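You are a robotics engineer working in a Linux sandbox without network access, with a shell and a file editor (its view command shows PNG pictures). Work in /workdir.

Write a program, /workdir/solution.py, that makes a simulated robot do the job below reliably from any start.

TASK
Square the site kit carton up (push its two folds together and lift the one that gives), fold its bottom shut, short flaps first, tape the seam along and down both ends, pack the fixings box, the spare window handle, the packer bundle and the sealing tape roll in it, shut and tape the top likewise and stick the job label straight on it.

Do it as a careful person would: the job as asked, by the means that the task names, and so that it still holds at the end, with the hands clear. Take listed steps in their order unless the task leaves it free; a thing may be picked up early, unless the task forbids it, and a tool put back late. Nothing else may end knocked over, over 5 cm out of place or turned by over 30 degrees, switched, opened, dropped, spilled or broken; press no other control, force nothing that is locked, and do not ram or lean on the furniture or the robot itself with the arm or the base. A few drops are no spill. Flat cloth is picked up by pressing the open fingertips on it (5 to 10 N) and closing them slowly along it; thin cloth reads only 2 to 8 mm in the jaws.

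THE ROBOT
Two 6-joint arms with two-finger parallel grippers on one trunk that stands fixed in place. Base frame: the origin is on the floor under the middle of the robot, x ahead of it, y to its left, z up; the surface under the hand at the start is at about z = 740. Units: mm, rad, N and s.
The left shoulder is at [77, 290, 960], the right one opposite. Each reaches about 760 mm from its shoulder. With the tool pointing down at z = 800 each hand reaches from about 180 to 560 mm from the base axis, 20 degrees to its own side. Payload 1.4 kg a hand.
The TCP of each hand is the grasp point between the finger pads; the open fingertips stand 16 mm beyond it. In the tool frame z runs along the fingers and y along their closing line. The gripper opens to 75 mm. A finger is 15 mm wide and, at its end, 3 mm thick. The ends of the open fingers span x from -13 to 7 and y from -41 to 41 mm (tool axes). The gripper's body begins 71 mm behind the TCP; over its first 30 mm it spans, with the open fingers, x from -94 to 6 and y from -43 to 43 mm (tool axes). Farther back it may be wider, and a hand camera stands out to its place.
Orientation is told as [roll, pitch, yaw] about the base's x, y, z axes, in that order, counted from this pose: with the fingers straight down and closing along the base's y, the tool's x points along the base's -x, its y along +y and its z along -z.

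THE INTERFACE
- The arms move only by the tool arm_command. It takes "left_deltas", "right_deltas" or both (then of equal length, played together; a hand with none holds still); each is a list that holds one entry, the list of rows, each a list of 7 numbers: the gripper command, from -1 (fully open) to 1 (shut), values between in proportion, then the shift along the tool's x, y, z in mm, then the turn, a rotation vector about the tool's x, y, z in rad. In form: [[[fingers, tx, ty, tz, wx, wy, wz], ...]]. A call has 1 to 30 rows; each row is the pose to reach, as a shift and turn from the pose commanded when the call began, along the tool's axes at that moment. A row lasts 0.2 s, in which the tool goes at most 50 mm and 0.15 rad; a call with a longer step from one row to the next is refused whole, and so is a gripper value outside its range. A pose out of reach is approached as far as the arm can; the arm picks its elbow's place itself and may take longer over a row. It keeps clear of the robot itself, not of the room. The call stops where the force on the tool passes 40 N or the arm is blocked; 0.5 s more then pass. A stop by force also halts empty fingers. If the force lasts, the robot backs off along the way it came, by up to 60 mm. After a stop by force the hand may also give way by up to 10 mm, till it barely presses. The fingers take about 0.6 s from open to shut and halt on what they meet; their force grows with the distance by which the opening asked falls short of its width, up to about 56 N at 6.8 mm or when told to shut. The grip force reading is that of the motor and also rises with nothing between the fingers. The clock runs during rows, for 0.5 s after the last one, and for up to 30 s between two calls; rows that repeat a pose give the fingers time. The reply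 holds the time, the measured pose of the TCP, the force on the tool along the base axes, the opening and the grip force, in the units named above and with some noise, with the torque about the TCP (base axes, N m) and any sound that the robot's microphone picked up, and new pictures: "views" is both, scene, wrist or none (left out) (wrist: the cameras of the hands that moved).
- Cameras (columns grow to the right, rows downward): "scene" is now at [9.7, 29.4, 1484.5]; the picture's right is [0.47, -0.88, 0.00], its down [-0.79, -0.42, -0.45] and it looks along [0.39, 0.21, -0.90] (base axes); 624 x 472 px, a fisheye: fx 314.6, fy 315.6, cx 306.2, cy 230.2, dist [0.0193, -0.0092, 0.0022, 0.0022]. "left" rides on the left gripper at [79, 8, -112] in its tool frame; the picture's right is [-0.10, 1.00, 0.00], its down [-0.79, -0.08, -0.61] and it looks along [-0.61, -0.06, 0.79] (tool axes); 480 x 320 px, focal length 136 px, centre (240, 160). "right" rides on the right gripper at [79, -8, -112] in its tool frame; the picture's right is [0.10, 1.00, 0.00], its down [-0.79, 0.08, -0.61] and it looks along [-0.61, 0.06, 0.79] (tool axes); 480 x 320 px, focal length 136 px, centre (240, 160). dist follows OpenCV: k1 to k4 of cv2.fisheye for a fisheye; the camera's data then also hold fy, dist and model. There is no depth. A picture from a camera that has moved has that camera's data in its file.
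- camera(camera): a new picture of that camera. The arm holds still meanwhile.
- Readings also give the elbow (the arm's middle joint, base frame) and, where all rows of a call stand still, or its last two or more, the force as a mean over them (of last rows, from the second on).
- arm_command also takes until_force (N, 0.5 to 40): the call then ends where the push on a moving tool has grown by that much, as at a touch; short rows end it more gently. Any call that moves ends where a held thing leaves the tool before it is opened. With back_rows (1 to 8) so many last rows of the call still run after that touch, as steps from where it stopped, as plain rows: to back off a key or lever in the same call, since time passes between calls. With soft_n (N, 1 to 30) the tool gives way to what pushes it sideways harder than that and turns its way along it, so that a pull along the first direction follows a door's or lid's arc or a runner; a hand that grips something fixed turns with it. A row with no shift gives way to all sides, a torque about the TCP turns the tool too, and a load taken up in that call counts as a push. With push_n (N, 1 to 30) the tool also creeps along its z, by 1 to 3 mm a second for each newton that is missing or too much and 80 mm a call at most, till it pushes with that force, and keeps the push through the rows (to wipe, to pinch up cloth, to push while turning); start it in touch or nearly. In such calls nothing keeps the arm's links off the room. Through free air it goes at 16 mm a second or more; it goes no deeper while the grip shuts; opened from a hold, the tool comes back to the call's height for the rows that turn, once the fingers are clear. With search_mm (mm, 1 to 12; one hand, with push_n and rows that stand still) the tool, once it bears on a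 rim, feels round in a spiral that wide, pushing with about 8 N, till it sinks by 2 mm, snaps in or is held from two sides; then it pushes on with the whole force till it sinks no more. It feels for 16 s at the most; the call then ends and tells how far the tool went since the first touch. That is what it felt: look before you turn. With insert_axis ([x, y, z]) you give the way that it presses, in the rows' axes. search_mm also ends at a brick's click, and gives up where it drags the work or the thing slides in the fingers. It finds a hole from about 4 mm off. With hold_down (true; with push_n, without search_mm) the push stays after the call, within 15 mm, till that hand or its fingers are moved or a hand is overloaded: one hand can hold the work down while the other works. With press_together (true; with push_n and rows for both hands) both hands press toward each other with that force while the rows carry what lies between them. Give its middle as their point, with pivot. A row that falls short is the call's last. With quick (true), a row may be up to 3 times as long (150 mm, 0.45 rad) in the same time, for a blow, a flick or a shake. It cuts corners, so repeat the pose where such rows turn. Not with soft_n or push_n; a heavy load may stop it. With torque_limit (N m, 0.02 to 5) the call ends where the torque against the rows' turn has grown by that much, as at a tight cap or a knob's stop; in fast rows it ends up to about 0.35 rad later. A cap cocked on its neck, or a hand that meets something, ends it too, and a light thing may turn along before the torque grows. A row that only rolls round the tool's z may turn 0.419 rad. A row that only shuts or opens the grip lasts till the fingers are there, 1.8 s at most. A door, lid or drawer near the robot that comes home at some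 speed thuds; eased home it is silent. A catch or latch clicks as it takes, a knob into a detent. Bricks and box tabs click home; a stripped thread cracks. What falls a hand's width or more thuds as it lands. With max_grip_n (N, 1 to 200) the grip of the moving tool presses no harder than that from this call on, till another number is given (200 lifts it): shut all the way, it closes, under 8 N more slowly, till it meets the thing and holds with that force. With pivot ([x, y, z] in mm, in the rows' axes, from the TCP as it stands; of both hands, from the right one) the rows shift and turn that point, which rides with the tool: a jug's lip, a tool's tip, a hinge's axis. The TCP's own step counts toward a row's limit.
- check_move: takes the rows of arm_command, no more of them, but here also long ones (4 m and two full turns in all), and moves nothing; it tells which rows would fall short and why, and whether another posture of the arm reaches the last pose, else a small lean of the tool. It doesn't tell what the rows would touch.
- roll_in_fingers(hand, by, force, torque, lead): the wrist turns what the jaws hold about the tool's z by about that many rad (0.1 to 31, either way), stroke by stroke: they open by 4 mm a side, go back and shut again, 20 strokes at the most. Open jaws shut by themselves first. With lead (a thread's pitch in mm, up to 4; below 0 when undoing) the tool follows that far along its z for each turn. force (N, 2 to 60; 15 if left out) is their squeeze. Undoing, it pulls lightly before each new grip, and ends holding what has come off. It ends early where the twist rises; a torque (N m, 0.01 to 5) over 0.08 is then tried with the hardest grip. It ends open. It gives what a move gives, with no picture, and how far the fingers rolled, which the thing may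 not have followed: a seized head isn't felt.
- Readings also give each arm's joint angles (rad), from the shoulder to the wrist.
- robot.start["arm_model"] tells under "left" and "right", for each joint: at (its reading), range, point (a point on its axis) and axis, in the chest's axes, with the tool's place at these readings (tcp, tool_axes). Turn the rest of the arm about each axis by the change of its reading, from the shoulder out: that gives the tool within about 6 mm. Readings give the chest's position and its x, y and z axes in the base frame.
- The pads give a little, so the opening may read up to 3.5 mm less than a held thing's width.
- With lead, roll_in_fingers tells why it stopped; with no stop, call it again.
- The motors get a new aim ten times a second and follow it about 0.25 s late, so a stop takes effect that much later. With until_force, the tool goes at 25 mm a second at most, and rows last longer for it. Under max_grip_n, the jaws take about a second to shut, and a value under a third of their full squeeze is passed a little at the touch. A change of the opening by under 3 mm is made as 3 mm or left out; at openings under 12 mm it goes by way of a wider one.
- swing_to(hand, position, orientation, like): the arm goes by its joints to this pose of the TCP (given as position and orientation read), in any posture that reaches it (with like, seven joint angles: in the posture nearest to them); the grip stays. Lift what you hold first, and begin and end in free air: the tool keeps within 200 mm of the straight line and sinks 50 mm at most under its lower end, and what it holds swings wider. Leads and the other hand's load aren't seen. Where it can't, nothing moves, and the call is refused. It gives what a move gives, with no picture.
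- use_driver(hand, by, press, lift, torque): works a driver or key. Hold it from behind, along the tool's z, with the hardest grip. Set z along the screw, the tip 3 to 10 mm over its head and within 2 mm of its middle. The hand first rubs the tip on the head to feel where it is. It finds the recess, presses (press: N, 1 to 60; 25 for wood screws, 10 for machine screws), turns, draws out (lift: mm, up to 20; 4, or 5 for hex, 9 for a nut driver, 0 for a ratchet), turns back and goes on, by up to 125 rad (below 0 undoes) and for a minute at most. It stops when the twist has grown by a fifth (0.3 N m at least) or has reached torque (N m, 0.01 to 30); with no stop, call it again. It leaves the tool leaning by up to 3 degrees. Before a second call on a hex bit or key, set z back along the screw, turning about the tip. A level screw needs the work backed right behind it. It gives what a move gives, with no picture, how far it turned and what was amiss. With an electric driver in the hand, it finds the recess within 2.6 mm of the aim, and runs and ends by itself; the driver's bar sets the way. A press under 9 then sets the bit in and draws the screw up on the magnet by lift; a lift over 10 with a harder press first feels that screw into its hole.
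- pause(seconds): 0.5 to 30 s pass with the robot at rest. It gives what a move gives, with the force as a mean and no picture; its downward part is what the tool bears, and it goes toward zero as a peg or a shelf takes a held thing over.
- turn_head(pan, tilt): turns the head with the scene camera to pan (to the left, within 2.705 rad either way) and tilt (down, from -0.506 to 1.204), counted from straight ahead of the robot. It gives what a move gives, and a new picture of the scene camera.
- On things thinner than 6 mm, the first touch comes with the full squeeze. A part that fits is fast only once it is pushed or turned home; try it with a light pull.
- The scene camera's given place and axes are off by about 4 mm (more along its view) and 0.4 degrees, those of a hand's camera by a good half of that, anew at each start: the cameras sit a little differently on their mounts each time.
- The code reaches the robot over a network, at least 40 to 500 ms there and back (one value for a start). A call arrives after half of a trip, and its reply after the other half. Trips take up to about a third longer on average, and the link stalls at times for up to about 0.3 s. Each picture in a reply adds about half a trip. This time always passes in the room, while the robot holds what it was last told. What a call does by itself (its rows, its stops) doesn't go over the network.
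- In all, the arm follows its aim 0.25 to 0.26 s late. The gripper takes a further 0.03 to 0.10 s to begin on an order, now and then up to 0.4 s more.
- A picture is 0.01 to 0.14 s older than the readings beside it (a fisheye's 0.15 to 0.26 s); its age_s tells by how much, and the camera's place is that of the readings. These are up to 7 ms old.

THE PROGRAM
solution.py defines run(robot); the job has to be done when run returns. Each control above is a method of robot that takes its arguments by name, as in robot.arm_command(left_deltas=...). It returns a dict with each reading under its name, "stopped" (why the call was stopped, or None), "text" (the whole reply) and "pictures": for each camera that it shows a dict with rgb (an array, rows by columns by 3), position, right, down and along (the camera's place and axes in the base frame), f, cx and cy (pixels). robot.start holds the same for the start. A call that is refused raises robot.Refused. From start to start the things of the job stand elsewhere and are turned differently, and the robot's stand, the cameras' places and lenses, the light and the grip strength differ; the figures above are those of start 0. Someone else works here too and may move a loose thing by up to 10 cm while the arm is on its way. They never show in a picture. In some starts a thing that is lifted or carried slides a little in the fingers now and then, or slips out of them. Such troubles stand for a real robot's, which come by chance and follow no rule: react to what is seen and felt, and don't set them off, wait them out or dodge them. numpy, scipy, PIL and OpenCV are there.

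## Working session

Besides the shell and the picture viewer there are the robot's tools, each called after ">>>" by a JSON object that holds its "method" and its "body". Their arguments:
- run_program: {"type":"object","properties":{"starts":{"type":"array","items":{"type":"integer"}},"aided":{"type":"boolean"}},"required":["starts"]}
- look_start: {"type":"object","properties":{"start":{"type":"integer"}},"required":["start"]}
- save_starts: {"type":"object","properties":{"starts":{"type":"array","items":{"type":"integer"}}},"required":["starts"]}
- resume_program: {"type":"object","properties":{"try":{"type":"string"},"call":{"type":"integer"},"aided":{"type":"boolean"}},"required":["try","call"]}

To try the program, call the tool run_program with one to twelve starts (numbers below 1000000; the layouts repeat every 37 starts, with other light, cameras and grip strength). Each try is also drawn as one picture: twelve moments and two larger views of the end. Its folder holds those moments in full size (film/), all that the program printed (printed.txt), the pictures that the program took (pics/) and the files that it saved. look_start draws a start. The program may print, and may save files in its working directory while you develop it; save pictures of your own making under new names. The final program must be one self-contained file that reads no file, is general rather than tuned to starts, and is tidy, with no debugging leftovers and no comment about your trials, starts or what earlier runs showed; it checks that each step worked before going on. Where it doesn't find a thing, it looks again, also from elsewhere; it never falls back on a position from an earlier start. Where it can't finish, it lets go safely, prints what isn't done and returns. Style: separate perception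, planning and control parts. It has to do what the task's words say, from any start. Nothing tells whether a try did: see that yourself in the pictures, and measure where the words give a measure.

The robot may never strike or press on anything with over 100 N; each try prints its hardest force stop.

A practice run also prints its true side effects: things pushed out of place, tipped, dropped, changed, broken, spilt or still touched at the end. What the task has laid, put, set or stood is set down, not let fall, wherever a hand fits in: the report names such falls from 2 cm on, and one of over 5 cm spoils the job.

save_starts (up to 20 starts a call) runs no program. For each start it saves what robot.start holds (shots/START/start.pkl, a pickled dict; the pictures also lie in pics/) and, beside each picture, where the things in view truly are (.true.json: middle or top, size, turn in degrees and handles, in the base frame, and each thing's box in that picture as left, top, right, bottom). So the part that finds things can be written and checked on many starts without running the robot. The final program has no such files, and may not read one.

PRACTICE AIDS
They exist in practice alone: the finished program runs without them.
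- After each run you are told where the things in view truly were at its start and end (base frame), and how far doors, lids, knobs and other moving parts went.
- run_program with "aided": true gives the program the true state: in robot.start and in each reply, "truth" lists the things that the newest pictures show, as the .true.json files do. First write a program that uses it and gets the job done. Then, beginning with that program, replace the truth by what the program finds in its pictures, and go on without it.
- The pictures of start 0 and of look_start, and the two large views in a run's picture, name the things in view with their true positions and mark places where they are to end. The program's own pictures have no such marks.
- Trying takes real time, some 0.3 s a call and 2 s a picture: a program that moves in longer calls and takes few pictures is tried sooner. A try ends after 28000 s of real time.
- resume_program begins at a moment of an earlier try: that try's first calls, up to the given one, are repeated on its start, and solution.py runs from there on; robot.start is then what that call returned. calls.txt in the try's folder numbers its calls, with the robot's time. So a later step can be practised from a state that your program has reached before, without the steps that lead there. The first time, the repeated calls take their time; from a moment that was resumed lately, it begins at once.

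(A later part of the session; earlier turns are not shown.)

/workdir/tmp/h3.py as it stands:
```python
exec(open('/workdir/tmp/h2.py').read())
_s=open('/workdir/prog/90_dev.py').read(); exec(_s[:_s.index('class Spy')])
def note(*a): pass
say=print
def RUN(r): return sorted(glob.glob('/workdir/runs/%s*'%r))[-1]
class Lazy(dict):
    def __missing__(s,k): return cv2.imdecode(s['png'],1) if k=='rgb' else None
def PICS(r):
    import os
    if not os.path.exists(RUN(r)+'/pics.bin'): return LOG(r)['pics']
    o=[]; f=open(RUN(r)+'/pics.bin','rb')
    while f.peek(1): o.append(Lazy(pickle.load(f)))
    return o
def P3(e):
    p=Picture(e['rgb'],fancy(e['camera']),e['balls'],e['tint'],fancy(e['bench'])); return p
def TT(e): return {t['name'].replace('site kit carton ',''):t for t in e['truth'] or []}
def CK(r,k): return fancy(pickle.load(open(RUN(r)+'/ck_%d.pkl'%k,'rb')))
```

```bash
cd /workdir; cat prog/30_things.py; grep -n "OVER_FLAPS\|^HOVER\|BERTHS" prog/*.py | head -30
```

```text
# --------------------------------------------------------------------------------------
# Models of the things
# --------------------------------------------------------------------------------------

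Solid = namedtuple("Solid", "colour points")  # convex
Kind = namedtuple("Kind", "name build yaws")  # build(*angles) gives its solids

ANY_WAY, EITHER_END, ROUND, FACING = range(-180, 180, 10), range(-110, 70, 10), (0,), (-6, 0, 6)

LENGTH, WIDTH, HEIGHT, FLAP, CARD = 220.0, 150.0, 96.0, 74.5, 3.5
SHORT_HINGE = 44.0  # above the middle of the walls
FEEDER_HEIGHT = 75.0
LABEL_LENGTH, LABEL_WIDTH = 114.0, 76.0


def prism(colour, outline, low, high):
    return Solid(colour, np.array([(x, y, z) for x, y in outline for z in (low, high)], float))


def cuboid(colour, xs, ys, zs):
    return prism(colour, list(itertools.product(xs, ys)), *zs)


def drum(colour, x, y, radius, zs):
    outline = [(x + radius * cos(a), y + radius * sin(a)) for a in range(0, 360, 20)]
    return prism(colour, outline, *zs)


def rigid(name, yaws, *solids):
    return Kind(name, lambda: solids, yaws)


def folds(angle):
    """The four folds of the lying carton, from the one that stays to the one that gives."""
    rise = WIDTH * np.array([cos(angle), 0.0, sin(angle)])
    stays, below = np.array([-LENGTH / 2, 0, CARD]), np.array([LENGTH / 2, 0, CARD])
    return stays, stays + rise, below, below + rise


def lying_carton(angle):
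    outward = np.array([(-1, 0, -1), (-1, 0, 1), (1, 0, -1), (1, 0, 1)]) * [sin(angle), 0, 1] * CARD
    return [Solid("warm", np.array([fold + (0, end * (HEIGHT / 2 + FLAP), 0)
                                    for fold in folds(angle) + outward for end in (-1, 1)]))]


def flap_axes(end, angle):
    """Along a flap and out of its outer face; the flap stands on the wall that faces `end`."""
    return cos(angle) * UP - sin(angle) * end, cos(angle) * end + sin(angle) * UP


def standing_carton(middle, *angles):
    """Walls with their middle at that height; flaps on the +x, -x, +y and -y wall."""
    solids = [cuboid("warm", (-TO_END, TO_END), (-TO_SIDE, TO_SIDE), (0, middle + HEIGHT / 2))]
    for facing, angle in zip((0, 180, 90, 270), angles):
        end, across = heading(facing), heading(facing + 90)
        out, up, wide = ((LENGTH / 2, SHORT_HINGE, WIDTH / 2 - 2) if facing % 180 == 0
                         else (WIDTH / 2, HEIGHT / 2, LENGTH / 2))
        along, face = flap_axes(end, angle)
        hinge = out * end + (middle + up) * UP
        solids.append(Solid("warm", hinge + (CORNERS + (1, 0, 1))
                            @ np.array([FLAP / 2 * along, wide * across, CARD / 2 * face])))
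    return solids


TO_FLAP_EDGES, TO_SHUT_FACE = HEIGHT / 2 + FLAP + 1.5, HEIGHT / 2 + CARD  # from the walls' middle
TO_END, TO_SIDE = LENGTH / 2 + CARD, WIDTH / 2 + CARD
LYING = Kind("carton", lying_carton, ANY_WAY)
UPSIDE_DOWN = Kind("carton", functools.partial(standing_carton, TO_FLAP_EDGES), EITHER_END)
ON_END = rigid("carton", range(-90, 90, 10),
               cuboid("warm", (-TO_FLAP_EDGES, TO_SHUT_FACE), (-TO_SIDE, TO_SIDE), (0, 2 * TO_END)))
UPRIGHT = Kind("carton", functools.partial(standing_carton, TO_SHUT_FACE), EITHER_END)
WALL_MIDDLE = {UPSIDE_DOWN: TO_FLAP_EDGES, UPRIGHT: TO_SHUT_FACE}
OPEN, SHUT = (0.0,) * 4, (90.0,) * 4

FIXINGS = rigid("fixings box", EITHER_END, cuboid("warm", (-55, 55), (-25, 25), (0, 32)))
HANDLE = rigid("window handle", ANY_WAY,
               cuboid("warm", (-71, -7), (10, 20), (0, 18)),
               cuboid("warm", (-46, -31), (-6, 10), (2, 16)),
               prism("warm", [(-48, -5), (-47, -19), (60, -11), (71, -5), (58, 1)], 0, 18))
BUNDLE = rigid("packer bundle", EITHER_END, cuboid("green", (-50, 50), (-14.5, 14.5), (0, 24)))
ROLL = rigid("sealing tape roll", ROUND, drum("dark", 0, 0, 27, (0, 20)))
CONTENTS = (FIXINGS, HANDLE, BUNDLE, ROLL)
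GUN = rigid("tape gun", ANY_WAY,
            cuboid("red", (-153, -28), (-28, -5), (14, 44)),
            drum("warm", 31.5, 7, 55, (5, 55)),
            drum("dark", 141.5, -50.5, 12, (4, 56)))
FEEDER = rigid("label feeder", ANY_WAY,
               cuboid("dark", (-23, 84), (-59, 59), (0, FEEDER_HEIGHT - 1)),
               cuboid("white", (-LABEL_LENGTH / 2, LABEL_LENGTH / 2),
                      (-LABEL_WIDTH / 2, LABEL_WIDTH / 2), (FEEDER_HEIGHT - 1, FEEDER_HEIGHT)))
LEAFLET = rigid("leaflet", FACING,
                cuboid("white", (-96, 96), (-210, 210), (0, 3)),
                *(Solid("white", np.array([(0.513 * z - 96 + thick, y, z) for z in heights
                                           for y in (-210, 210) for thick in (0, 4)]))
                  for heights in itertools.pairwise((0, 45, 95, 160, 265))))
BENCH_DEPTH, BENCH_WIDTH = 691.0, 1329.0
BENCH = rigid("bench", FACING, cuboid("bench", (-BENCH_DEPTH / 2, BENCH_DEPTH / 2),
                                   (-BENCH_WIDTH / 2, BENCH_WIDTH / 2), (-0.1, 0)))


class Thing(namedtuple("Thing", "kind spot angles", defaults=[()])):
    """A thing at its place on the bench, with the angles of its folds if it has any."""

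    @property
    def frame(self):
        return pose_of(self.spot)

    def solids(self):
        p, R = self.frame
        return [Solid(colour, p + points @ R.T) for colour, points in self.kind.build(*self.angles)]

    def boxes(self):
        return [block(self.frame, points.min(0), points.max(0))
                for _, points in self.kind.build(*self.angles)]

    def balls(self):
        return np.vstack([fill(box, 25.0) for box in self.boxes()])

    def moved(self, spot):
        return self._replace(spot=spot)


def rim(carton):
    """The frame in the middle of a standing carton, at the height of its long flaps' hinges."""
    return pose_of(carton.spot, TABLE + WALL_MIDDLE[carton.kind] + HEIGHT / 2)


def is_flat(thing):
    return thing.kind is LYING and thing.angles[0] < 12


def is_square(carton):
    return carton.kind is not LYING or carton.angles[0] > 84


def uncreased(carton):
    """The sides whose long flaps still stand straight."""
    return [side for side, angle in zip((1, -1), carton.angles[2:]) if angle < 11]


def skewed(thing):
    """The lying tube with its walls leaning otherwise under the same top."""
    angles = (45.0, 60.0, 75.0, 90.0, 110.0) if thing.kind is LYING and not is_flat(thing) else ()
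    return [Thing(LYING, Spot(*point(thing.frame, WIDTH * (cos(thing.angles[0]) - cos(angle)), 0, 0)[:2],
                              thing.spot.yaw), (angle,)) for angle in angles]


def reshaped(thing):
    """The other shapes that a carton may have taken: it may be skewed or toppled, and its long
    flaps, once creased, may stand otherwise."""
    pairs = [*itertools.product(*((0.0, 25.0, 53.0) if angle > 11 else (0.0,) for angle in thing.angles[2:]))]
    pairs += [] if uncreased(thing) else [SHUT[2:]]
    if thing.kind is LYING or thing.kind is UPSIDE_DOWN and max(thing.angles) < 11:
        return [Thing(UPSIDE_DOWN, thing.spot, OPEN),
                *(Thing(LYING, thing.spot, (angle,)) for angle in (2.0, 35.0, 90.0))]
    return [thing._replace(angles=(*thing.angles[:2], *pair)) for pair in pairs if thing.angles]


def open_walls(carton):
    """The walls of the upright carton with their open flaps, as boxes."""
    top = TO_SHUT_FACE + TO_FLAP_EDGES
    return [block(carton.frame, s * np.array(low), s * np.array(high) + top * UP) for s in (-1, 1)
            for low, high in (((LENGTH / 2, -TO_SIDE, 0), (TO_END, TO_SIDE, 0)),
                              ((-TO_END, WIDTH / 2, 0), (TO_END, TO_SIDE, 0)))]


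def overhang(bench, points):
    """How far points lie beyond the bench's green top; below 0 inside it."""
    local = np.abs((points - bench.frame.p) @ bench.frame.R)
    return np.maximum(local[..., 0] - BENCH_DEPTH / 2, local[..., 1] - BENCH_WIDTH / 2)
prog/45_moves.py:247:HOVER = 60.0
prog/45_moves.py:298:BERTHS = {FIXINGS: Berth((0,), -32, 0, 3), HANDLE: Berth((-25, -16), 22, 0, 5),
prog/45_moves.py:304:    xs, across, height, _ = BERTHS[kind]
prog/50_plan.py:218:OVER_FLAPS = TABLE + TO_SHUT_FACE + TO_FLAP_EDGES + 20
prog/50_plan.py:230:            merit(grip_paths("left", way[1], way[0], OVER_FLAPS - way[1].p[2]), walls, hand, 7)]).merit
prog/50_plan.py:289:            yield merit(grip_paths(hand, target, grasp, OVER_FLAPS - target.p[2] if walls else 45), there, narrow, 7)
prog/70_job.py:381:        carton, kind, height = self.things["carton"], way.thing.kind, OVER_FLAPS - way.target.p[2]
prog/70_job.py:386:                             BERTHS[kind].aside * frame.R[:, 1])
```

```bash
cd /workdir; sed -n 1,135p prog/50_plan.py; sed -n 215,345p prog/50_plan.py
```

```text
# --------------------------------------------------------------------------------------
# Planning: free ways, places and grasps
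# --------------------------------------------------------------------------------------

def boxes_of(things):
    return [box for thing in things for box in thing.boxes()]


def bench_top(leeway=0.0):
    return [block(BASE, (190, -1200, TABLE - 200), (1200, 1200, TABLE - leeway))]


def clearance(hand, q, on_tool, boxes, other_arm=None):
    balls = arm_balls(hand, q, on_tool)
    gaps = [gap_to_boxes(balls, boxes), gap_to_body(hand, balls)]
    if other_arm is not None:
        gaps.append(gap_between_balls(balls, other_arm))
    return min(gaps)


def route(hand, start, goal, room, margin):
    """Joint angles to pass through from start to goal with so much room to spare, or None."""
    ends = [(q, room(q) - 3) for q in (start, goal)]

    def free(a, b):
        count = int(np.abs(b - a).max() / 0.05) + 2
        for t in sorted(np.linspace(0, 1, count), key=lambda t: abs(t - 0.5)):
            q = a + (b - a) * t
            if room(q) < min(margin, *(gap + 40 * np.abs(q - end).max() for end, gap in ends)):
                return False
        return True

    def drawn_back(q, up, back):
        p, R = forward(hand, q)
        return np.clip(inverse(hand, Pose(p + up * UP - back * R[:, 2], R)), *(LIMITS + (0.05, -0.05)).T)

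    if free(start, goal):
        return [goal]
    trees = [[[end]] for end in (start, goal)]
    for tree, end in zip(trees, (start, goal)):
        for up, back in ((50, 0), (0, 50), (120, 0), (60, 80), (200, 40)):
            if free(end, drawn_back(end, up, back)):
                tree.append([end, drawn_back(end, up, back)])
    for out, home in itertools.product(*trees):
        if free(out[-1], home[-1]):
            return out[1:] + home[::-1]
    chance = np.random.default_rng(0)
    for n in range(500):
        grown, other = trees[n % 2], trees[1 - n % 2]
        q = start + (goal - start) * chance.random() + chance.normal(size=6) * (0.25 + n / 800)
        way = min(grown, key=lambda way: np.linalg.norm(way[-1] - q))
        if joint_margin(q) > 0.05 and free(way[-1], q):
            grown.append(way + [q])
            for back in sorted(other, key=lambda way: np.linalg.norm(way[-1] - q))[:3]:
                if free(q, back[-1]):
                    out, home = (grown[-1], back) if n % 2 == 0 else (back, grown[-1])
                    return out[1:] + home[::-1]
    return None


def viewpoints(hand):
    """Poses above the bench, in postures like those of the work, for calibrating a hand."""
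    s = SIDE[hand]
    return [Pose(np.array([x, y * s, z]), about_z(yaw * s) @ about_y(-pitch) @ about_x(-lean * s)
                 @ TOOL_DOWN @ about_z(roll * s))
            for x, y, z, yaw, pitch, lean, roll in ((370, 330, 930, -70, 0, 0, 0),
                                                    (330, 150, 940, -10, -10, 0, 0),
                                                    (420, 60, 930, 10, 10, 45, -15),
                                                    (500, 130, 920, -20, 40, 0, -80),
                                                    (470, 200, 920, -10, 35, 0, 85))]


SHUT_HAND = hand_balls(0.0)


def merit(paths, boxes=(), on_tool=SHUT_HAND, room=25.0):
    """1 or more if the hands can follow their paths with ease, 0 or less if they can't."""
    postures, least = [], math.inf
    for hand, path in paths.items():
        for aim in path:
            postures.append((hand, inverse(hand, aim.pose)))
            least = min(least, ease(postures[-1][1]))
            if least <= 0:
                return least
    return min(least, *(clearance(hand, q, on_tool, boxes) / room for hand, q in postures))


def choose(options, merits, enough=1.0):
    """The first option whose merits are all enough, else the one whose worst merit is best."""
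    best = Choice(0.0, None)
    for option in options:
        worst = math.inf
        for value in merits(option):
            worst = min(worst, value)
            if worst <= best.merit:
                break
        if worst > best.merit:
            best = Choice(worst, option)
        if best.merit >= enough:
            break
    return best


def first_good(choices, enough):
    return choose(choices, lambda choice: [choice.merit], enough).option or Choice(0.0, None)


def arms_apart(left, right):
    return min(gap_between_balls(*(arm_balls(hand, inverse(hand, aim.pose), SHUT_HAND)
                                   for hand, aim in zip(SIDE, aims))) for aims in zip(left, right))


def joined(*parts):
    return {hand: [aim for paths in parts for aim in paths.get(hand, ())] for hand in SIDE}


def carried(thing, grasp):
    """The balls of a thing as they ride on a tool that holds it."""
    return carried_by(seen_from(grasp, BASE), thing.moved(Spot(0, 0, 0)).balls() - (0, 0, TABLE, 0))


def balance_point(kind, grasp):
    """Where a thing's weight acts, in the axes of a tool that holds it."""
    return seen_from(grasp, Pose(np.array([15.0 * (kind is GUN), 0, 15]), np.eye(3))).p


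def droop_under_gun(pose):
    return droop("right", inverse("right", pose), GRIPS[GUN].weight, balance_point(GUN, TAPING_GRASP))


def squared(lying):
    """The carton as it is expected to lie once it is squared."""
    slid = point(lying.frame, -SQUARING_SLIDE * is_flat(lying), 0, 0)
    return Thing(LYING, Spot(*slid[:2], lying.spot.yaw), (90.0,))

ACROSS, ASLANT = Spot(410, -20, -90), Spot(400, -20, -60)  # for the first flaps, and on the way there
ALONG = Spot(435, -40, -19)  # for the other flaps and for the tape
SQUARING_SLIDE = 42.0  # how far the left fold gives way while the right one is lifted
OVER_FLAPS = TABLE + TO_SHUT_FACE + TO_FLAP_EDGES + 20


def grip_paths(hand, frame, grasp, height):
    pose = compose(frame, grasp)
    return {hand: [Aim(above(pose, height * share)) for share in (0, 1, 1 / 3, 2 / 3)]}


def packing_merits(carton):
    for kind in CONTENTS:
        hand, walls = hand_balls(GRIPS[kind].width + 6), open_walls(carton)
        yield choose(itertools.product(grasps(kind), berths(carton, kind)), lambda way: [
            merit(grip_paths("left", way[1], way[0], OVER_FLAPS - way[1].p[2]), walls, hand, 7)]).merit


def crowds(neighbour, thing):
    """Whether it will lie where the fingers have to go when the thing is picked up."""
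    if thing.kind not in GRIPS or thing.kind is ROLL and neighbour.kind in CONTENTS:
        return False
    grip = GRIPS[thing.kind]
    middle, half = np.array([grip.xs[0], grip.y, 0.0]), np.array([30, grip.width / 2 + 24, 1])
    return any(gap_on_bench(block(thing.frame, middle - half, middle + half), box) <= 0 for box in neighbour.boxes())


def alike(thing):
    """The thing, turned in each way that it looks the same."""
    step = {ROUND: 20, EITHER_END: 180}.get(thing.kind.yaws, 360)
    return [thing.moved(thing.spot._replace(yaw=thing.spot.yaw + turn)) for turn in range(0, 360, step)]


class Planner:
    """Chooses places, holds and grasps among the things as they were last seen."""

    def __init__(self, bench, things, shunned=()):
        self.bench, self.things, self.shunned = bench, things, shunned
        self.front, self.left = bench.spot.x - BENCH_DEPTH / 2, bench.spot.y + BENCH_WIDTH / 2

    def boxes(self, *but):
        return boxes_of(thing for name, thing in self.things.items() if name not in but)

    def obstacles(self, *but):
        """What the arms must keep clear of. The label comes off at a touch, so it counts as larger."""
        label = self.things[FEEDER.name].boxes()[-1]
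        return self.boxes(*but) + [label._replace(half=label.half + 8)]

    def around(self, *but):
        return self.obstacles(*but) + bench_top(8)

    def grid(self, xs, ys, yaws, first):
        spots = [Spot(*spot) for spot in itertools.product(xs, ys, yaws)]
        return sorted(spots, key=lambda spot: apart(spot, first) + 2 * abs(spot.yaw - first.yaw))

    def standing_room(self, thing, room=30.0, inside=95.0):
        """Merit of a place: well within the bench's edge and clear of the other things."""
        own = thing.boxes()
        gaps = [gap_on_bench(a, b) for a in own for b in self.boxes(thing.kind.name)
                if apart(a.centre, b.centre) < math.hypot(*a.half[:2]) + math.hypot(*b.half[:2]) + 2 * room]
        if thing.kind in CONTENTS:
            footing = 1 - overhang(self.bench, np.vstack([corners(box) for box in own])).max() / 10
        else:
            footing = ramp(-overhang(self.bench, np.mean([box.centre for box in own], axis=0)), 40, inside)
        return min(footing, min(gaps, default=2 * room) / room)

    def free_to_slide(self, thing, spot):
        way = [thing.moved(between(thing.spot, spot, share)) for share in np.linspace(0, 1, 5)]
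        start, *later = (self.standing_room(step, 10) for step in way)
        return min(later) >= min(start, 0.5) - 0.1

    def transfer(self, thing, targets, options, walls=None, hands=tuple(SIDE)):
        """How to take a thing, with one of some grasps, to one of some frames."""
        def placing(target):
            yield merit(grip_paths(hand, target, grasp, OVER_FLAPS - target.p[2] if walls else 45), there, narrow, 7)
            if is_slid(thing.kind, grasp):
                way = [pose_of(between(thing.spot, spot_of(target), share)) for share in np.linspace(0, 1, 9)]
                yield merit({hand: [Aim(compose(frame, grasp)) for frame in way]}, around, narrow, 7)
                yield math.inf if self.free_to_slide(thing, spot_of(target)) else 0.0

        around = self.around(thing.kind.name)
        there = walls + self.around(thing.kind.name, "carton") if walls else around
        best, narrow = Choice(0.0, None), hand_balls(GRIPS[thing.kind].width + 6)
        for grasp, hand in itertools.product(options, hands):
            wide = hand_balls(jaws_for(thing.kind, grasp) - 2)
            pick = choose(alike(thing), lambda turned: [
                merit(grip_paths(hand, turned.frame, grasp, HOVER), around, wide, 8)])
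            if pick.merit > best.merit:
                place = choose(targets, placing)
                if min(pick.merit, place.merit) > best.merit:
                    best = Choice(min(pick.merit, place.merit),
                                  Transfer(hand, pick.option, grasp, place.option))
            if best.merit >= 0.85:
                break
        return best

    def free_places(self, thing, spots, room=14.0):
        others = [other for other in self.things.values() if other.kind is not thing.kind]
        return (parked for parked in map(thing.moved, spots) if self.standing_room(parked, room) >= 1
                and not any(crowds(parked, other) or crowds(other, parked) for other in others))

    def parking(self, thing, spots, suits=lambda parked: True, count=60, room=14.0):
        """A transfer to one of the first few spots that are free and that suit."""
        places = itertools.islice(filter(suits, self.free_places(thing, spots, room)), count)
        return self.transfer(thing, [parked.frame for parked in places], grasps(thing.kind, True))

    def facing_left_arm(self, xs, ys, turn=0.0):
        return [Spot(x, y, bearing((x, y, 0) - shoulder("left")) / 2 + turn) for y in ys for x in xs]

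    def store(self, thing):
        """Spots to the left of where the carton is worked on, from the bench's corner outwards.
        The roll, which might roll off, is rather kept away from the edges."""
        def order(spot):
            near_edge = max(overhang(self.bench, pose_of(spot).p) + 75, 0)
            return 0.6 * spot.x - spot.y + 4 * near_edge * (thing.kind is ROLL)

        spots = self.facing_left_arm(range(int(self.front) + 30, 590, 14),
                                     range(min(int(self.left) - 16, 400), 150, -7))
        return sorted((spot for spot in spots if not self.in_the_way(thing.moved(spot), 6)), key=order)

    def storing(self, thing, ahead=()):
        """A transfer into the store that leaves the best places free for some other things."""
        plan = Planner(self.bench, dict(self.things))
        for other in ahead:
            for parked in itertools.islice(plan.free_places(other, self.store(other)), 1):
                plan.things["place of the " + other.kind.name] = parked
        spots = self.store(thing)
        return first_good((planner.parking(thing, spots, count=120, room=room)
                           for planner in ((plan, self) if ahead else (self,)) for room in (14, 6)), 0.3)

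    def in_the_way(self, thing, margin=0.0):
```

```bash
cd /workdir; grep -v find runs/092_start549/notes.txt | tail -32 | cut -c1-200; cat tmp/qq.py; cat tmp/pth.py
```

```text
#888 felt [1. 0. 0.] 12.39
#889 tape [-125.5    0.   -21.    43. ] [1.5 0.  0. ] miss [-0.6 -5.7  1.1] F [ 2.9  0.4 -2.1] 
#890 tape [-125.5    0.   -21.    43. ] [3. 0. 0.] miss [ 2.1 -5.6 -0.3] F [ 5.5  2.  -3.6] 
#892 tape [-125.5    0.   -21.    43. ] [5. 0. 0.] miss [ 3.3 -6.4 -3.5] F [ 7.3  2.  -3.3] rip
#893 tape [-125.5    0.   -21.    43. ] [7. 0. 0.] miss [ 5.  -5.9 -3.3] F [ 9.9  2.7 -4.3] 
#894 tape [-125.5    0.   -30.    43. ] [7. 0. 0.] miss [4.9 0.2 2. ] F [10.2  3.  -4.5] rip
#895 tape [-125.5    0.   -40.    43. ] [7. 0. 0.] miss [5.  5.7 7.2] F [ 9.6  2.6 -4. ] 
#896 tape [-125.5    0.   -50.    43. ] [7. 0. 0.] miss [4.9 5.4 4.6] F [ 8.7  1.4 -3.2] 
#897 tape [-125.5    0.   -60.    43. ] [7. 0. 0.] miss [4.5 4.7 3.2] F [ 6.2 -0.7 -0.4] 
#899 tape [-125.5    0.   -60.    48. ] [5. 0. 0.] miss [3.3 4.  1.5] F [10.5  5.8 -8.3] snap, rip
#900 tape [-125.5    0.   -60.    48. ] [2. 0. 0.] miss [ 2.1  0.6 -2.8] F [ 4.2  1.7 -3.8] 
#901 tape [-125.5    0.   -60.    48. ] [0. 0. 0.] miss [ 0.6  0.5 -2.7] F [ 3.3  2.7 -5.2] 
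#902 tape [-155.5    0.   -50.    50. ] [0. 0. 0.] miss [ 1.3 -8.1 -8.8] F [-2.4 -4.3  2.3] 
#903 tape [-155.5  -70.   -50.    50. ] [0. 0. 0.] miss [-3.2 -1.1 -0.4] F [ 0.2 -1.2 -1.5] 
#904 follow {'left': [-1.0, 2.0, -12.0]}
#911 short right Shortfall(row=14, why="the arm can't take that pose from this posture", mm=19.0, rad=0.122)
#911 TROUBLE the right hand falls short (the arm can't take that pose from this posture)
#912 short right Shortfall(row=1, why="the arm can't take that pose from this posture", mm=21.0, rad=0.14)
#912 TROUBLE the right hand falls short (the arm can't take that pose from this posture)
#913 short right Shortfall(row=1, why="the arm can't take that pose from this posture", mm=22.0, rad=0.14)
#913 TROUBLE the right hand falls short (the arm can't take that pose from this posture)
#914 short right Shortfall(row=1, why="the arm can't take that pose from this posture", mm=21.0, rad=0.14)
#914 TROUBLE the right hand falls short (the arm can't take that pose from this posture)
#914 FAILED in 14 tape the top Trouble("the right hand falls short (the arm can't take that pose from this posture)")
#914 Traceback (most recent call last):
  File "solution.py", line 3212, in run
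    SPY.step=name; t0=time.process_time(); job.attempt(step,TRIES); note('== %d %s'%(k,name),'cpu',time.process_time()-t0,'clock',job.arms.reply['clock'])
                                           ~~~~~~~~~~~^^^^^^^^^^^^
  File "solution.py", line 3134, in attempt
    raise Trouble(troubles[-1]) from None
<run_path>.Trouble: the right hand falls short (the arm can't take that pose from this posture)

exec(open('/workdir/tmp/h3.py').read())
np.set_printoptions(precision=2,suppress=True,linewidth=220)
r,h,a,b=sys.argv[1],sys.argv[2],int(sys.argv[3]),int(sys.argv[4])
C=LOG(r)['calls']
for c,nx in zip(C,C[1:]+C[-1:]):
    if a<=c['n']<=b and c['name']!='camera':
        x=c['reply']; told=fancy(nx['told'])[h]
        names=[s.split(':')[0] for s in c['stack']]
        print(c['n'],'/'.join(names[1:4]),np.round(x[h+'_position']),'told',told.p.round(),'q',np.delete(np.array(x[h+'_joint angles']),2),'dq',inverse(h,told)-np.delete(np.array(x[h+'_joint angles']),2),np.round(x[h+'_force']),x[h+'_opening'],(x.get('stopped') or '')[:30])
exec(open('/workdir/tmp/h3.py').read())
np.set_printoptions(precision=0,suppress=True,linewidth=220)
for r,n in (('092_start534',489),('092_start535',535),('092_start492',None),('092_start536',None)):
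    C={c['n']:c for c in LOG(r)['calls']}; ck=CK(r,7); cal=ck['A']['calibration']['left']
    if n is None: n=[k for k,c in C.items() if any(s.startswith('put_in') for s in c['stack']) and any(s.startswith('travel') for s in c['stack'])][0]; n=[k for k,c in C.items() if k>n and any(s.startswith('lift') for s in c['stack'])][1]
    e=[e for e in PICS(r) if e['n']<n][-1]; T=fancy(e['things']); box=T.pop(FIXINGS.name); P=Planner(ck['job']['bench'],dict(T,**{FIXINGS.name:box})); way=P.into_carton(box).option
    q=cal.joints+np.delete(np.array(C[n]['reply']['left_joint angles']),2); on=np.vstack([carried(way.thing,way.grasp),hand_balls(49)]); boxes=boxes_of(T.values())+bench_top()
    goal=above(compose(way.target,way.grasp),OVER_FLAPS-way.target.p[2]); room=lambda q: clearance('left',q,on,boxes)
    w=route('left',q,within_limits(inverse('left',goal)),room,30.); print(r,len(w),way.grasp.p,'goal',goal.p)
    o=[]
    for a,b in zip([q]+w,w):
        for t in np.linspace(0,1,9)[1:]:
            qq=a+(b-a)*t; p=forward('left',qq); bl=carried_by(p,carried(way.thing,way.grasp)); o.append('%d,%d:%d/%d'%(p.p[1],p.p[2],(bl[:,2]-bl[:,3]).min(),gap_to_boxes(bl,T['carton'].boxes())))
    print('   ',' '.join(o))
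```

```bash
cd /workdir; grep -n "TROUBLE" runs/092_start526/notes.txt runs/092_start488/notes.txt | cut -c1-220; ls runs/092_start526 runs/092_start526/film
```

```text
runs/092_start526/notes.txt:15:#44 TROUBLE stopped in row 5 (left hand): the held thing left the tool; the commanded pose is now the measured one
runs/092_start526/notes.txt:203:#369 TROUBLE stopped in row 6 (right hand): the held thing left the tool; the commanded pose is now the measured one
runs/092_start526/notes.txt:549:#853 TROUBLE the right hand feels nothing where it should
runs/092_start526/notes.txt:624:#1004 TROUBLE stopped in row 30 (right hand): the held thing left the tool; the commanded pose is now the measured one
runs/092_start526/notes.txt:707:#1107 TROUBLE the tape gun is not seen
runs/092_start526/notes.txt:714:#1114 TROUBLE the tape gun is not seen
runs/092_start526/notes.txt:721:#1121 TROUBLE the tape gun is not seen
runs/092_start526/notes.txt:728:#1128 TROUBLE the tape gun is not seen
runs/092_start488/notes.txt:74:#198 TROUBLE stopped in row 5 (right hand): the force on the tool passed its limit at 40 N (the readings are from after the stop); the commanded pose is now the measured one
runs/092_start488/notes.txt:185:#326 TROUBLE the carton has been moved
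runs/092_start488/notes.txt:576:#952 TROUBLE the tape does not lie along the seam and down the end
runs/092_start526:
calls.txt
ck_0.pkl
ck_1.pkl
ck_10.pkl
ck_11.pkl
ck_12.pkl
ck_13.pkl
ck_14.pkl
ck_15.pkl
ck_16.pkl
ck_17.pkl
ck_2.pkl
ck_3.pkl
ck_4.pkl
ck_5.pkl
ck_6.pkl
ck_7.pkl
ck_8.pkl
ck_9.pkl
film
film.png
log.pkl
notes.txt
pics
pics.bin
printed.txt
solution.py

runs/092_start526/film:
00_0s.png
01_1930s.png
02_2305s.png
03_2315s.png
04_2425s.png
05_2507s.png
06_2513s.png
07_2522s.png
08_2530s.png
09_2536s.png
10_2539s.png
11_2542s.png
```

```bash
cd /workdir; python3 tmp/qq.py 092_start549 right 903 912 | cut -c1-230; echo; python3 tmp/qq.py 092_start526 right 996 1012| cut -c1-230; echo; grep -v find runs/092_start526/notes.txt | awk -F'[# ]' '$2>=1004' | grep -v "tape \|follow\|felt\|bend" | cut -c1-260 | head -30
```

```text
903 move/settle/go [164. -87. 972.] told [166. -86. 995.] q [ 1.62 -1.25  3.05 -0.04  2.18 -0.59] dq [ 0.01 -0.03 -0.02 -0.04  0.02 -0.03] [ 1.  2. -5.] 21.9 
904 move/follow/follow [164. -87. 972.] told [166. -86. 995.] q [ 1.63 -1.25  3.05 -0.04  2.18 -0.59] dq [ 0.01 -0.03 -0.02 -0.04  0.02 -0.03] [ 1.  1. -5.] 21.9 
905 move/travel/rest [164. -87. 972.] told [166. -86. 995.] q [ 1.63 -1.25  3.05 -0.04  2.18 -0.59] dq [ 0.01 -0.03 -0.02 -0.04  0.02 -0.04] [ 2.  1. -5.] 21.9 
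906 move/travel/rest [164. -87. 972.] told [166. -86. 995.] q [ 1.63 -1.25  3.05 -0.04  2.18 -0.59] dq [ 0.01 -0.03 -0.02 -0.04  0.02 -0.04] [ 1.  1. -4.] 21.9 
907 move/relax/withdraw [164. -84. 980.] told [ 166.  -82. 1008.] q [ 1.62 -1.25  3.05 -0.08  2.18 -0.59] dq [ 0.   -0.02 -0.03 -0.06  0.02 -0.04] [-0. -0. -3.] 21.9 
908 withdraw/tape/attempt [164. -84. 980.] told [ 166.  -82. 1008.] q [ 1.62 -1.25  3.05 -0.08  2.18 -0.59] dq [ 0.01 -0.02 -0.03 -0.06  0.02 -0.04] [ 1. -0. -4.] 21.9 
909 move/back_off/withdraw [ 142. -121. 1010.] told [ 144. -125. 1027.] q [ 2.02 -1.51  2.92  0.34  2.57 -0.5 ] dq [ 0.02 -0.01 -0.03 -0.01  0.04 -0.02] [ 1.  1. -5.] 21.9 
910 move/travel/put [  75.  -85. 1516.] told [  61. -115. 1549.] q [ 1.4  -0.6   1.41  0.04  1.45  0.04] dq [ 0.05 -0.01 -0.05 -0.09 -0.01 -0.04] [-2.  0. -8.] 21.9 
911 move/travel/put [ 201. -208. 1492.] told [ 178. -220. 1518.] q [ 0.97 -0.79  1.58 -0.01  1.94 -0.09] dq [ 0.88  0.01  0.09 -0.7   0.33 -0.9 ] [-0.  1. -2.] 21.9 
912 move/relax/withdraw [ 200. -207. 1491.] told [ 178. -220. 1517.] q [ 0.98 -0.79  1.58 -0.01  1.94 -0.1 ] dq [ 1.14  0.05  0.1  -0.98  0.35 -1.25] [-1.  0. -3.] 21.9 

996 move/settle/go [167. 193. 975.] told [ 170.  200. 1022.] q [ 1.55  0.32  2.22 -0.82  2.02 -0.61] dq [ 0.   -0.04 -0.03 -0.08  0.02 -0.03] [ 0. -0. -6.] 21.8 
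997 move/settle/go [144. 136. 986.] told [ 147.  139. 1019.] q [ 1.62  0.11  2.45 -0.84  2.09 -0.58] dq [ 0.   -0.03 -0.01 -0.08  0.02 -0.03] [ 0.  2. -4.] 21.8 
998 move/follow/follow [144. 136. 986.] told [ 147.  139. 1019.] q [ 1.62  0.11  2.45 -0.84  2.09 -0.58] dq [ 0.   -0.03 -0.01 -0.08  0.02 -0.03] [ 0.  2. -5.] 21.8 
999 move/travel/rest [144. 136. 986.] told [ 147.  139. 1019.] q [ 1.62  0.1   2.45 -0.84  2.09 -0.58] dq [ 0.   -0.03 -0.01 -0.08  0.02 -0.03] [ 0.  0. -5.] 21.8 
1000 move/relax/withdraw [144. 137. 988.] told [ 147.  143. 1028.] q [ 1.62  0.1   2.45 -0.85  2.09 -0.59] dq [ 0.   -0.03 -0.02 -0.09  0.02 -0.04] [ 1.  0. -6.] 21.8 
1001 withdraw/tape/attempt [144. 137. 988.] told [ 147.  143. 1028.] q [ 1.62  0.1   2.45 -0.85  2.09 -0.59] dq [ 0.   -0.03 -0.02 -0.09  0.02 -0.04] [ 0.  0. -5.] 21.8 
1002 move/travel/put [ 223. -107. 1430.] told [ 211. -130. 1458.] q [ 1.22 -0.66  2.08 -0.86  1.96 -0.65] dq [-0.01 -0.01 -0.04 -0.07 -0.04  0.  ] [ 0. -1. -7.] 21.8 
1003 move/travel/put [ 557. -201. 1131.] told [ 560. -202. 1152.] q [ 0.41  0.11  1.78 -0.18  2.22 -0.14] dq [-0.   -0.01 -0.01 -0.06  0.01 -0.01] [ 2.  1. -4.] 21.8 
1004 move/travel/put [ 549. -436. 1113.] told [ 549. -436. 1113.] q [-0.33  0.21  1.38  0.53  1.53  0.59] dq [ 0.  0. -0.  0.  0.  0.] [ 1. -1.  2.] 0.0 stopped in row 30 (right hand)
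1005 withdraw/attempt/run [ 549. -435. 1113.] told [ 549. -436. 1113.] q [-0.33  0.21  1.38  0.53  1.53  0.58] dq [-0.  0.  0. -0. -0.  0.] [0. 0. 0.] 0.0 
1006 travel/rest/withdraw [ 549. -435. 1113.] told [ 549. -435. 1113.] q [-0.33  0.21  1.38  0.53  1.53  0.58] dq [-0.  0.  0. -0. -0.  0.] [-0. -0.  0.] 0.0 
1007 move/travel/rest [ 116. -586. 1011.] told [ 113. -582. 1015.] q [-1.38  0.19  1.48  1.41  1.55 -0.04] dq [-0.   -0.01  0.    0.01  0.   -0.01] [ 1. -3.  2.] 0.0 
1009 tries/seek/find_again [ 116. -586. 1011.] told [ 113. -582. 1015.] q [-1.38  0.19  1.48  1.41  1.55 -0.04] dq [-0.   -0.01  0.    0.01  0.   -0.01] [ 0. -2.  1.] 0.0 
1011 tries/seek/find_again [ 116. -586. 1011.] told [ 113. -582. 1015.] q [-1.38  0.19  1.48  1.41  1.55 -0.04] dq [-0.   -0.01  0.    0.01  0.   -0.01] [ 2. -2.  1.] 0.0 

#1004 TROUBLE stopped in row 30 (right hand): the held thing left the tool; the commanded pose is now the measured one
#1012 look [('leaf', [801.0, -348.0, -6.0]), ('cart', [421.0, 121.0, -18.0]), ('labe', [552.0, -66.0, -12.0])]
#1014 taped 1.00 1.00 [90.  90.  89.9 90. ]
#1019 look [('leaf', [801.0, -348.0, -6.0]), ('cart', [421.0, 121.0, -18.0]), ('labe', [552.0, -66.0, -12.0])]
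#1025 look [('leaf', [801.0, -348.0, -6.0]), ('cart', [421.0, 121.0, -18.0]), ('labe', [552.0, -65.0, -12.0])]
#1031 confirm label feeder [ 0.1  0.3 -0.8] [] 0.98 107
#1038 label pinch 0.30
#1041 feeder 0.24 49
#1041 == 15 take the label cpu 5.67 clock 2357.00
#1042 confirm carton [-2.   0.5  0.2] [90.  90.  89.3 89.8] 0.79 130
#1058 == 16 lay it on the carton cpu 0.19 clock 2394.20
#1068 look [('leaf', [801.0, -348.0, -6.0]), ('cart', [421.0, 121.0, -18.0]), ('labe', [612.0, -79.0, 168.0])]
#1070 label [-1.1 -7.2  0.8] 1.00 56
#1100 look [('leaf', [801.0, -348.0, -6.0]), ('cart', [421.0, 121.0, -18.0]), ('labe', [612.0, -79.0, 168.0])]
#1102 label [-1.1 -7.2  0.7] 1.00 56
#1102 == 17 press it on cpu 6.99 clock 2501.60
#1128 Traceback (most recent call last):
```

View /workdir/runs/092_start526/film/11_2542s.png

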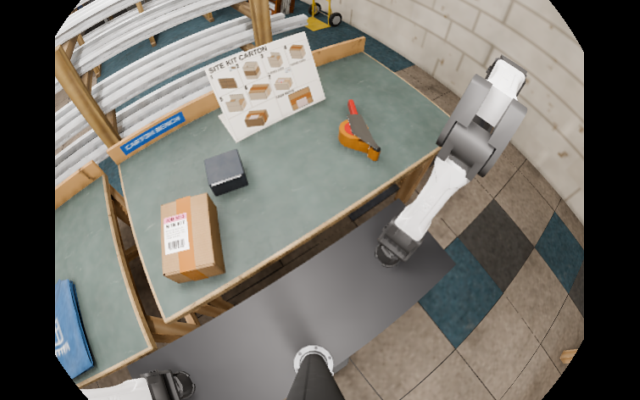

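```bash
cd /workdir; cat tmp/slips.py | head -30; python3 tmp/slips.py 070 2>&1 | grep -i "gun" | cut -c1-200 | tail -40
```

```text
exec(open('/workdir/tmp/h3.py').read())
import os
for d in sorted(glob.glob('runs/0[78]*')):
    if int(d[5:8])<int(sys.argv[1]) or not os.path.exists(d+'/log.pkl'): continue
    L=pickle.load(open(d+'/log.pkl','rb')); C=[c for c in L['calls'] if c['name']!='camera']
    F=[c['reply']['right_gripper_force'] for c in C if 19<c['reply']['right_opening']<24 and c['reply']['right_gripper_force']>5]
    grips=sum(' grip tape' in n for n in L['notes']); og=sum(' grip ' in n for n in L['notes'])-grips
    S=[]
    for k,c in enumerate(C):
        s=c['reply'].get('stopped') or ''
        if 'left the tool' in s:
            h='left' if 'left hand' in s else 'right'
            S.append('#%d %s %s z%d op%.1f %s'%(c['n'],h[0],[x.split(':')[0] for x in c['stack'][2:4]],c['reply'][h+'_position'][2],C[k-1]['reply'][h+'_opening'],c['reply'].get('heard') or ''))
    print(d[5:],'F %.0f'%(np.median(F) if F else 0),'gun',grips,'other',og,*S)
083_start403 F 55 gun 4 other 9
083_start405 F 56 gun 4 other 9
083_start406 F 58 gun 4 other 7
084_start411 F 58 gun 5 other 6 #397 r ['travel', 'put'] z909 op21.8  #768 r ['settle', 'go'] z1059 op21.8 thud
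084_start412 F 59 gun 2 other 11 #540 l ['travel', 'pack'] z903 op49.3 
084_start415 F 59 gun 8 other 9 #723 l ['lift', 'pick'] z806 op15.4 
084_start419 F 59 gun 4 other 9
084_start426 F 60 gun 4 other 8
084_start428 F 58 gun 5 other 9 #284 r ['lift', 'pick'] z828 op21.8 
084_start431 F 58 gun 4 other 7
084_start435 F 60 gun 2 other 8
084_start436 F 52 gun 2 other 8
084_start438 F 52 gun 4 other 8
084_start439 F 52 gun 4 other 8
084_start442 F 56 gun 4 other 9
087_start445 F 56 gun 5 other 4
087_start449 F 59 gun 4 other 10
087_start452 F 59 gun 2 other 8
087_start453 F 52 gun 2 other 4
087_start456 F 59 gun 4 other 10
087_start458 F 52 gun 4 other 7
087_start463 F 60 gun 6 other 8 #44 l ['travel', 'put'] z818 op49.4  #310 r ['travel', 'put'] z836 op21.8  #475 r ['travel', 'put'] z987 op21.8 thud
087_start464 F 55 gun 4 other 7 #425 r ['settle', 'lower'] z819 op21.8  #517 l ['grip', 'take'] z779 op35.2 
087_start470 F 51 gun 4 other 8
087_start471 F 54 gun 5 other 9 #748 r ['lift', 'pick'] z835 op21.8 
087_start473 F 52 gun 2 other 8
087_start480 F 58 gun 4 other 7
088_start445 F 56 gun 4 other 8
088_start452 F 59 gun 4 other 8
088_start481 F 56 gun 4 other 7
088_start483 F 57 gun 4 other 9
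088_start484 F 56 gun 4 other 7
088_start487 F 55 gun 5 other 7
088_start488 F 0 gun 0 other 0
088_start490 F 52 gun 4 other 8
088_start491 F 57 gun 4 other 8
088_start492 F 55 gun 2 other 6
088_start494 F 57 gun 4 other 7
088_start503 F 52 gun 4 other 9
089_start484 F 56 gun 5 other 0
```

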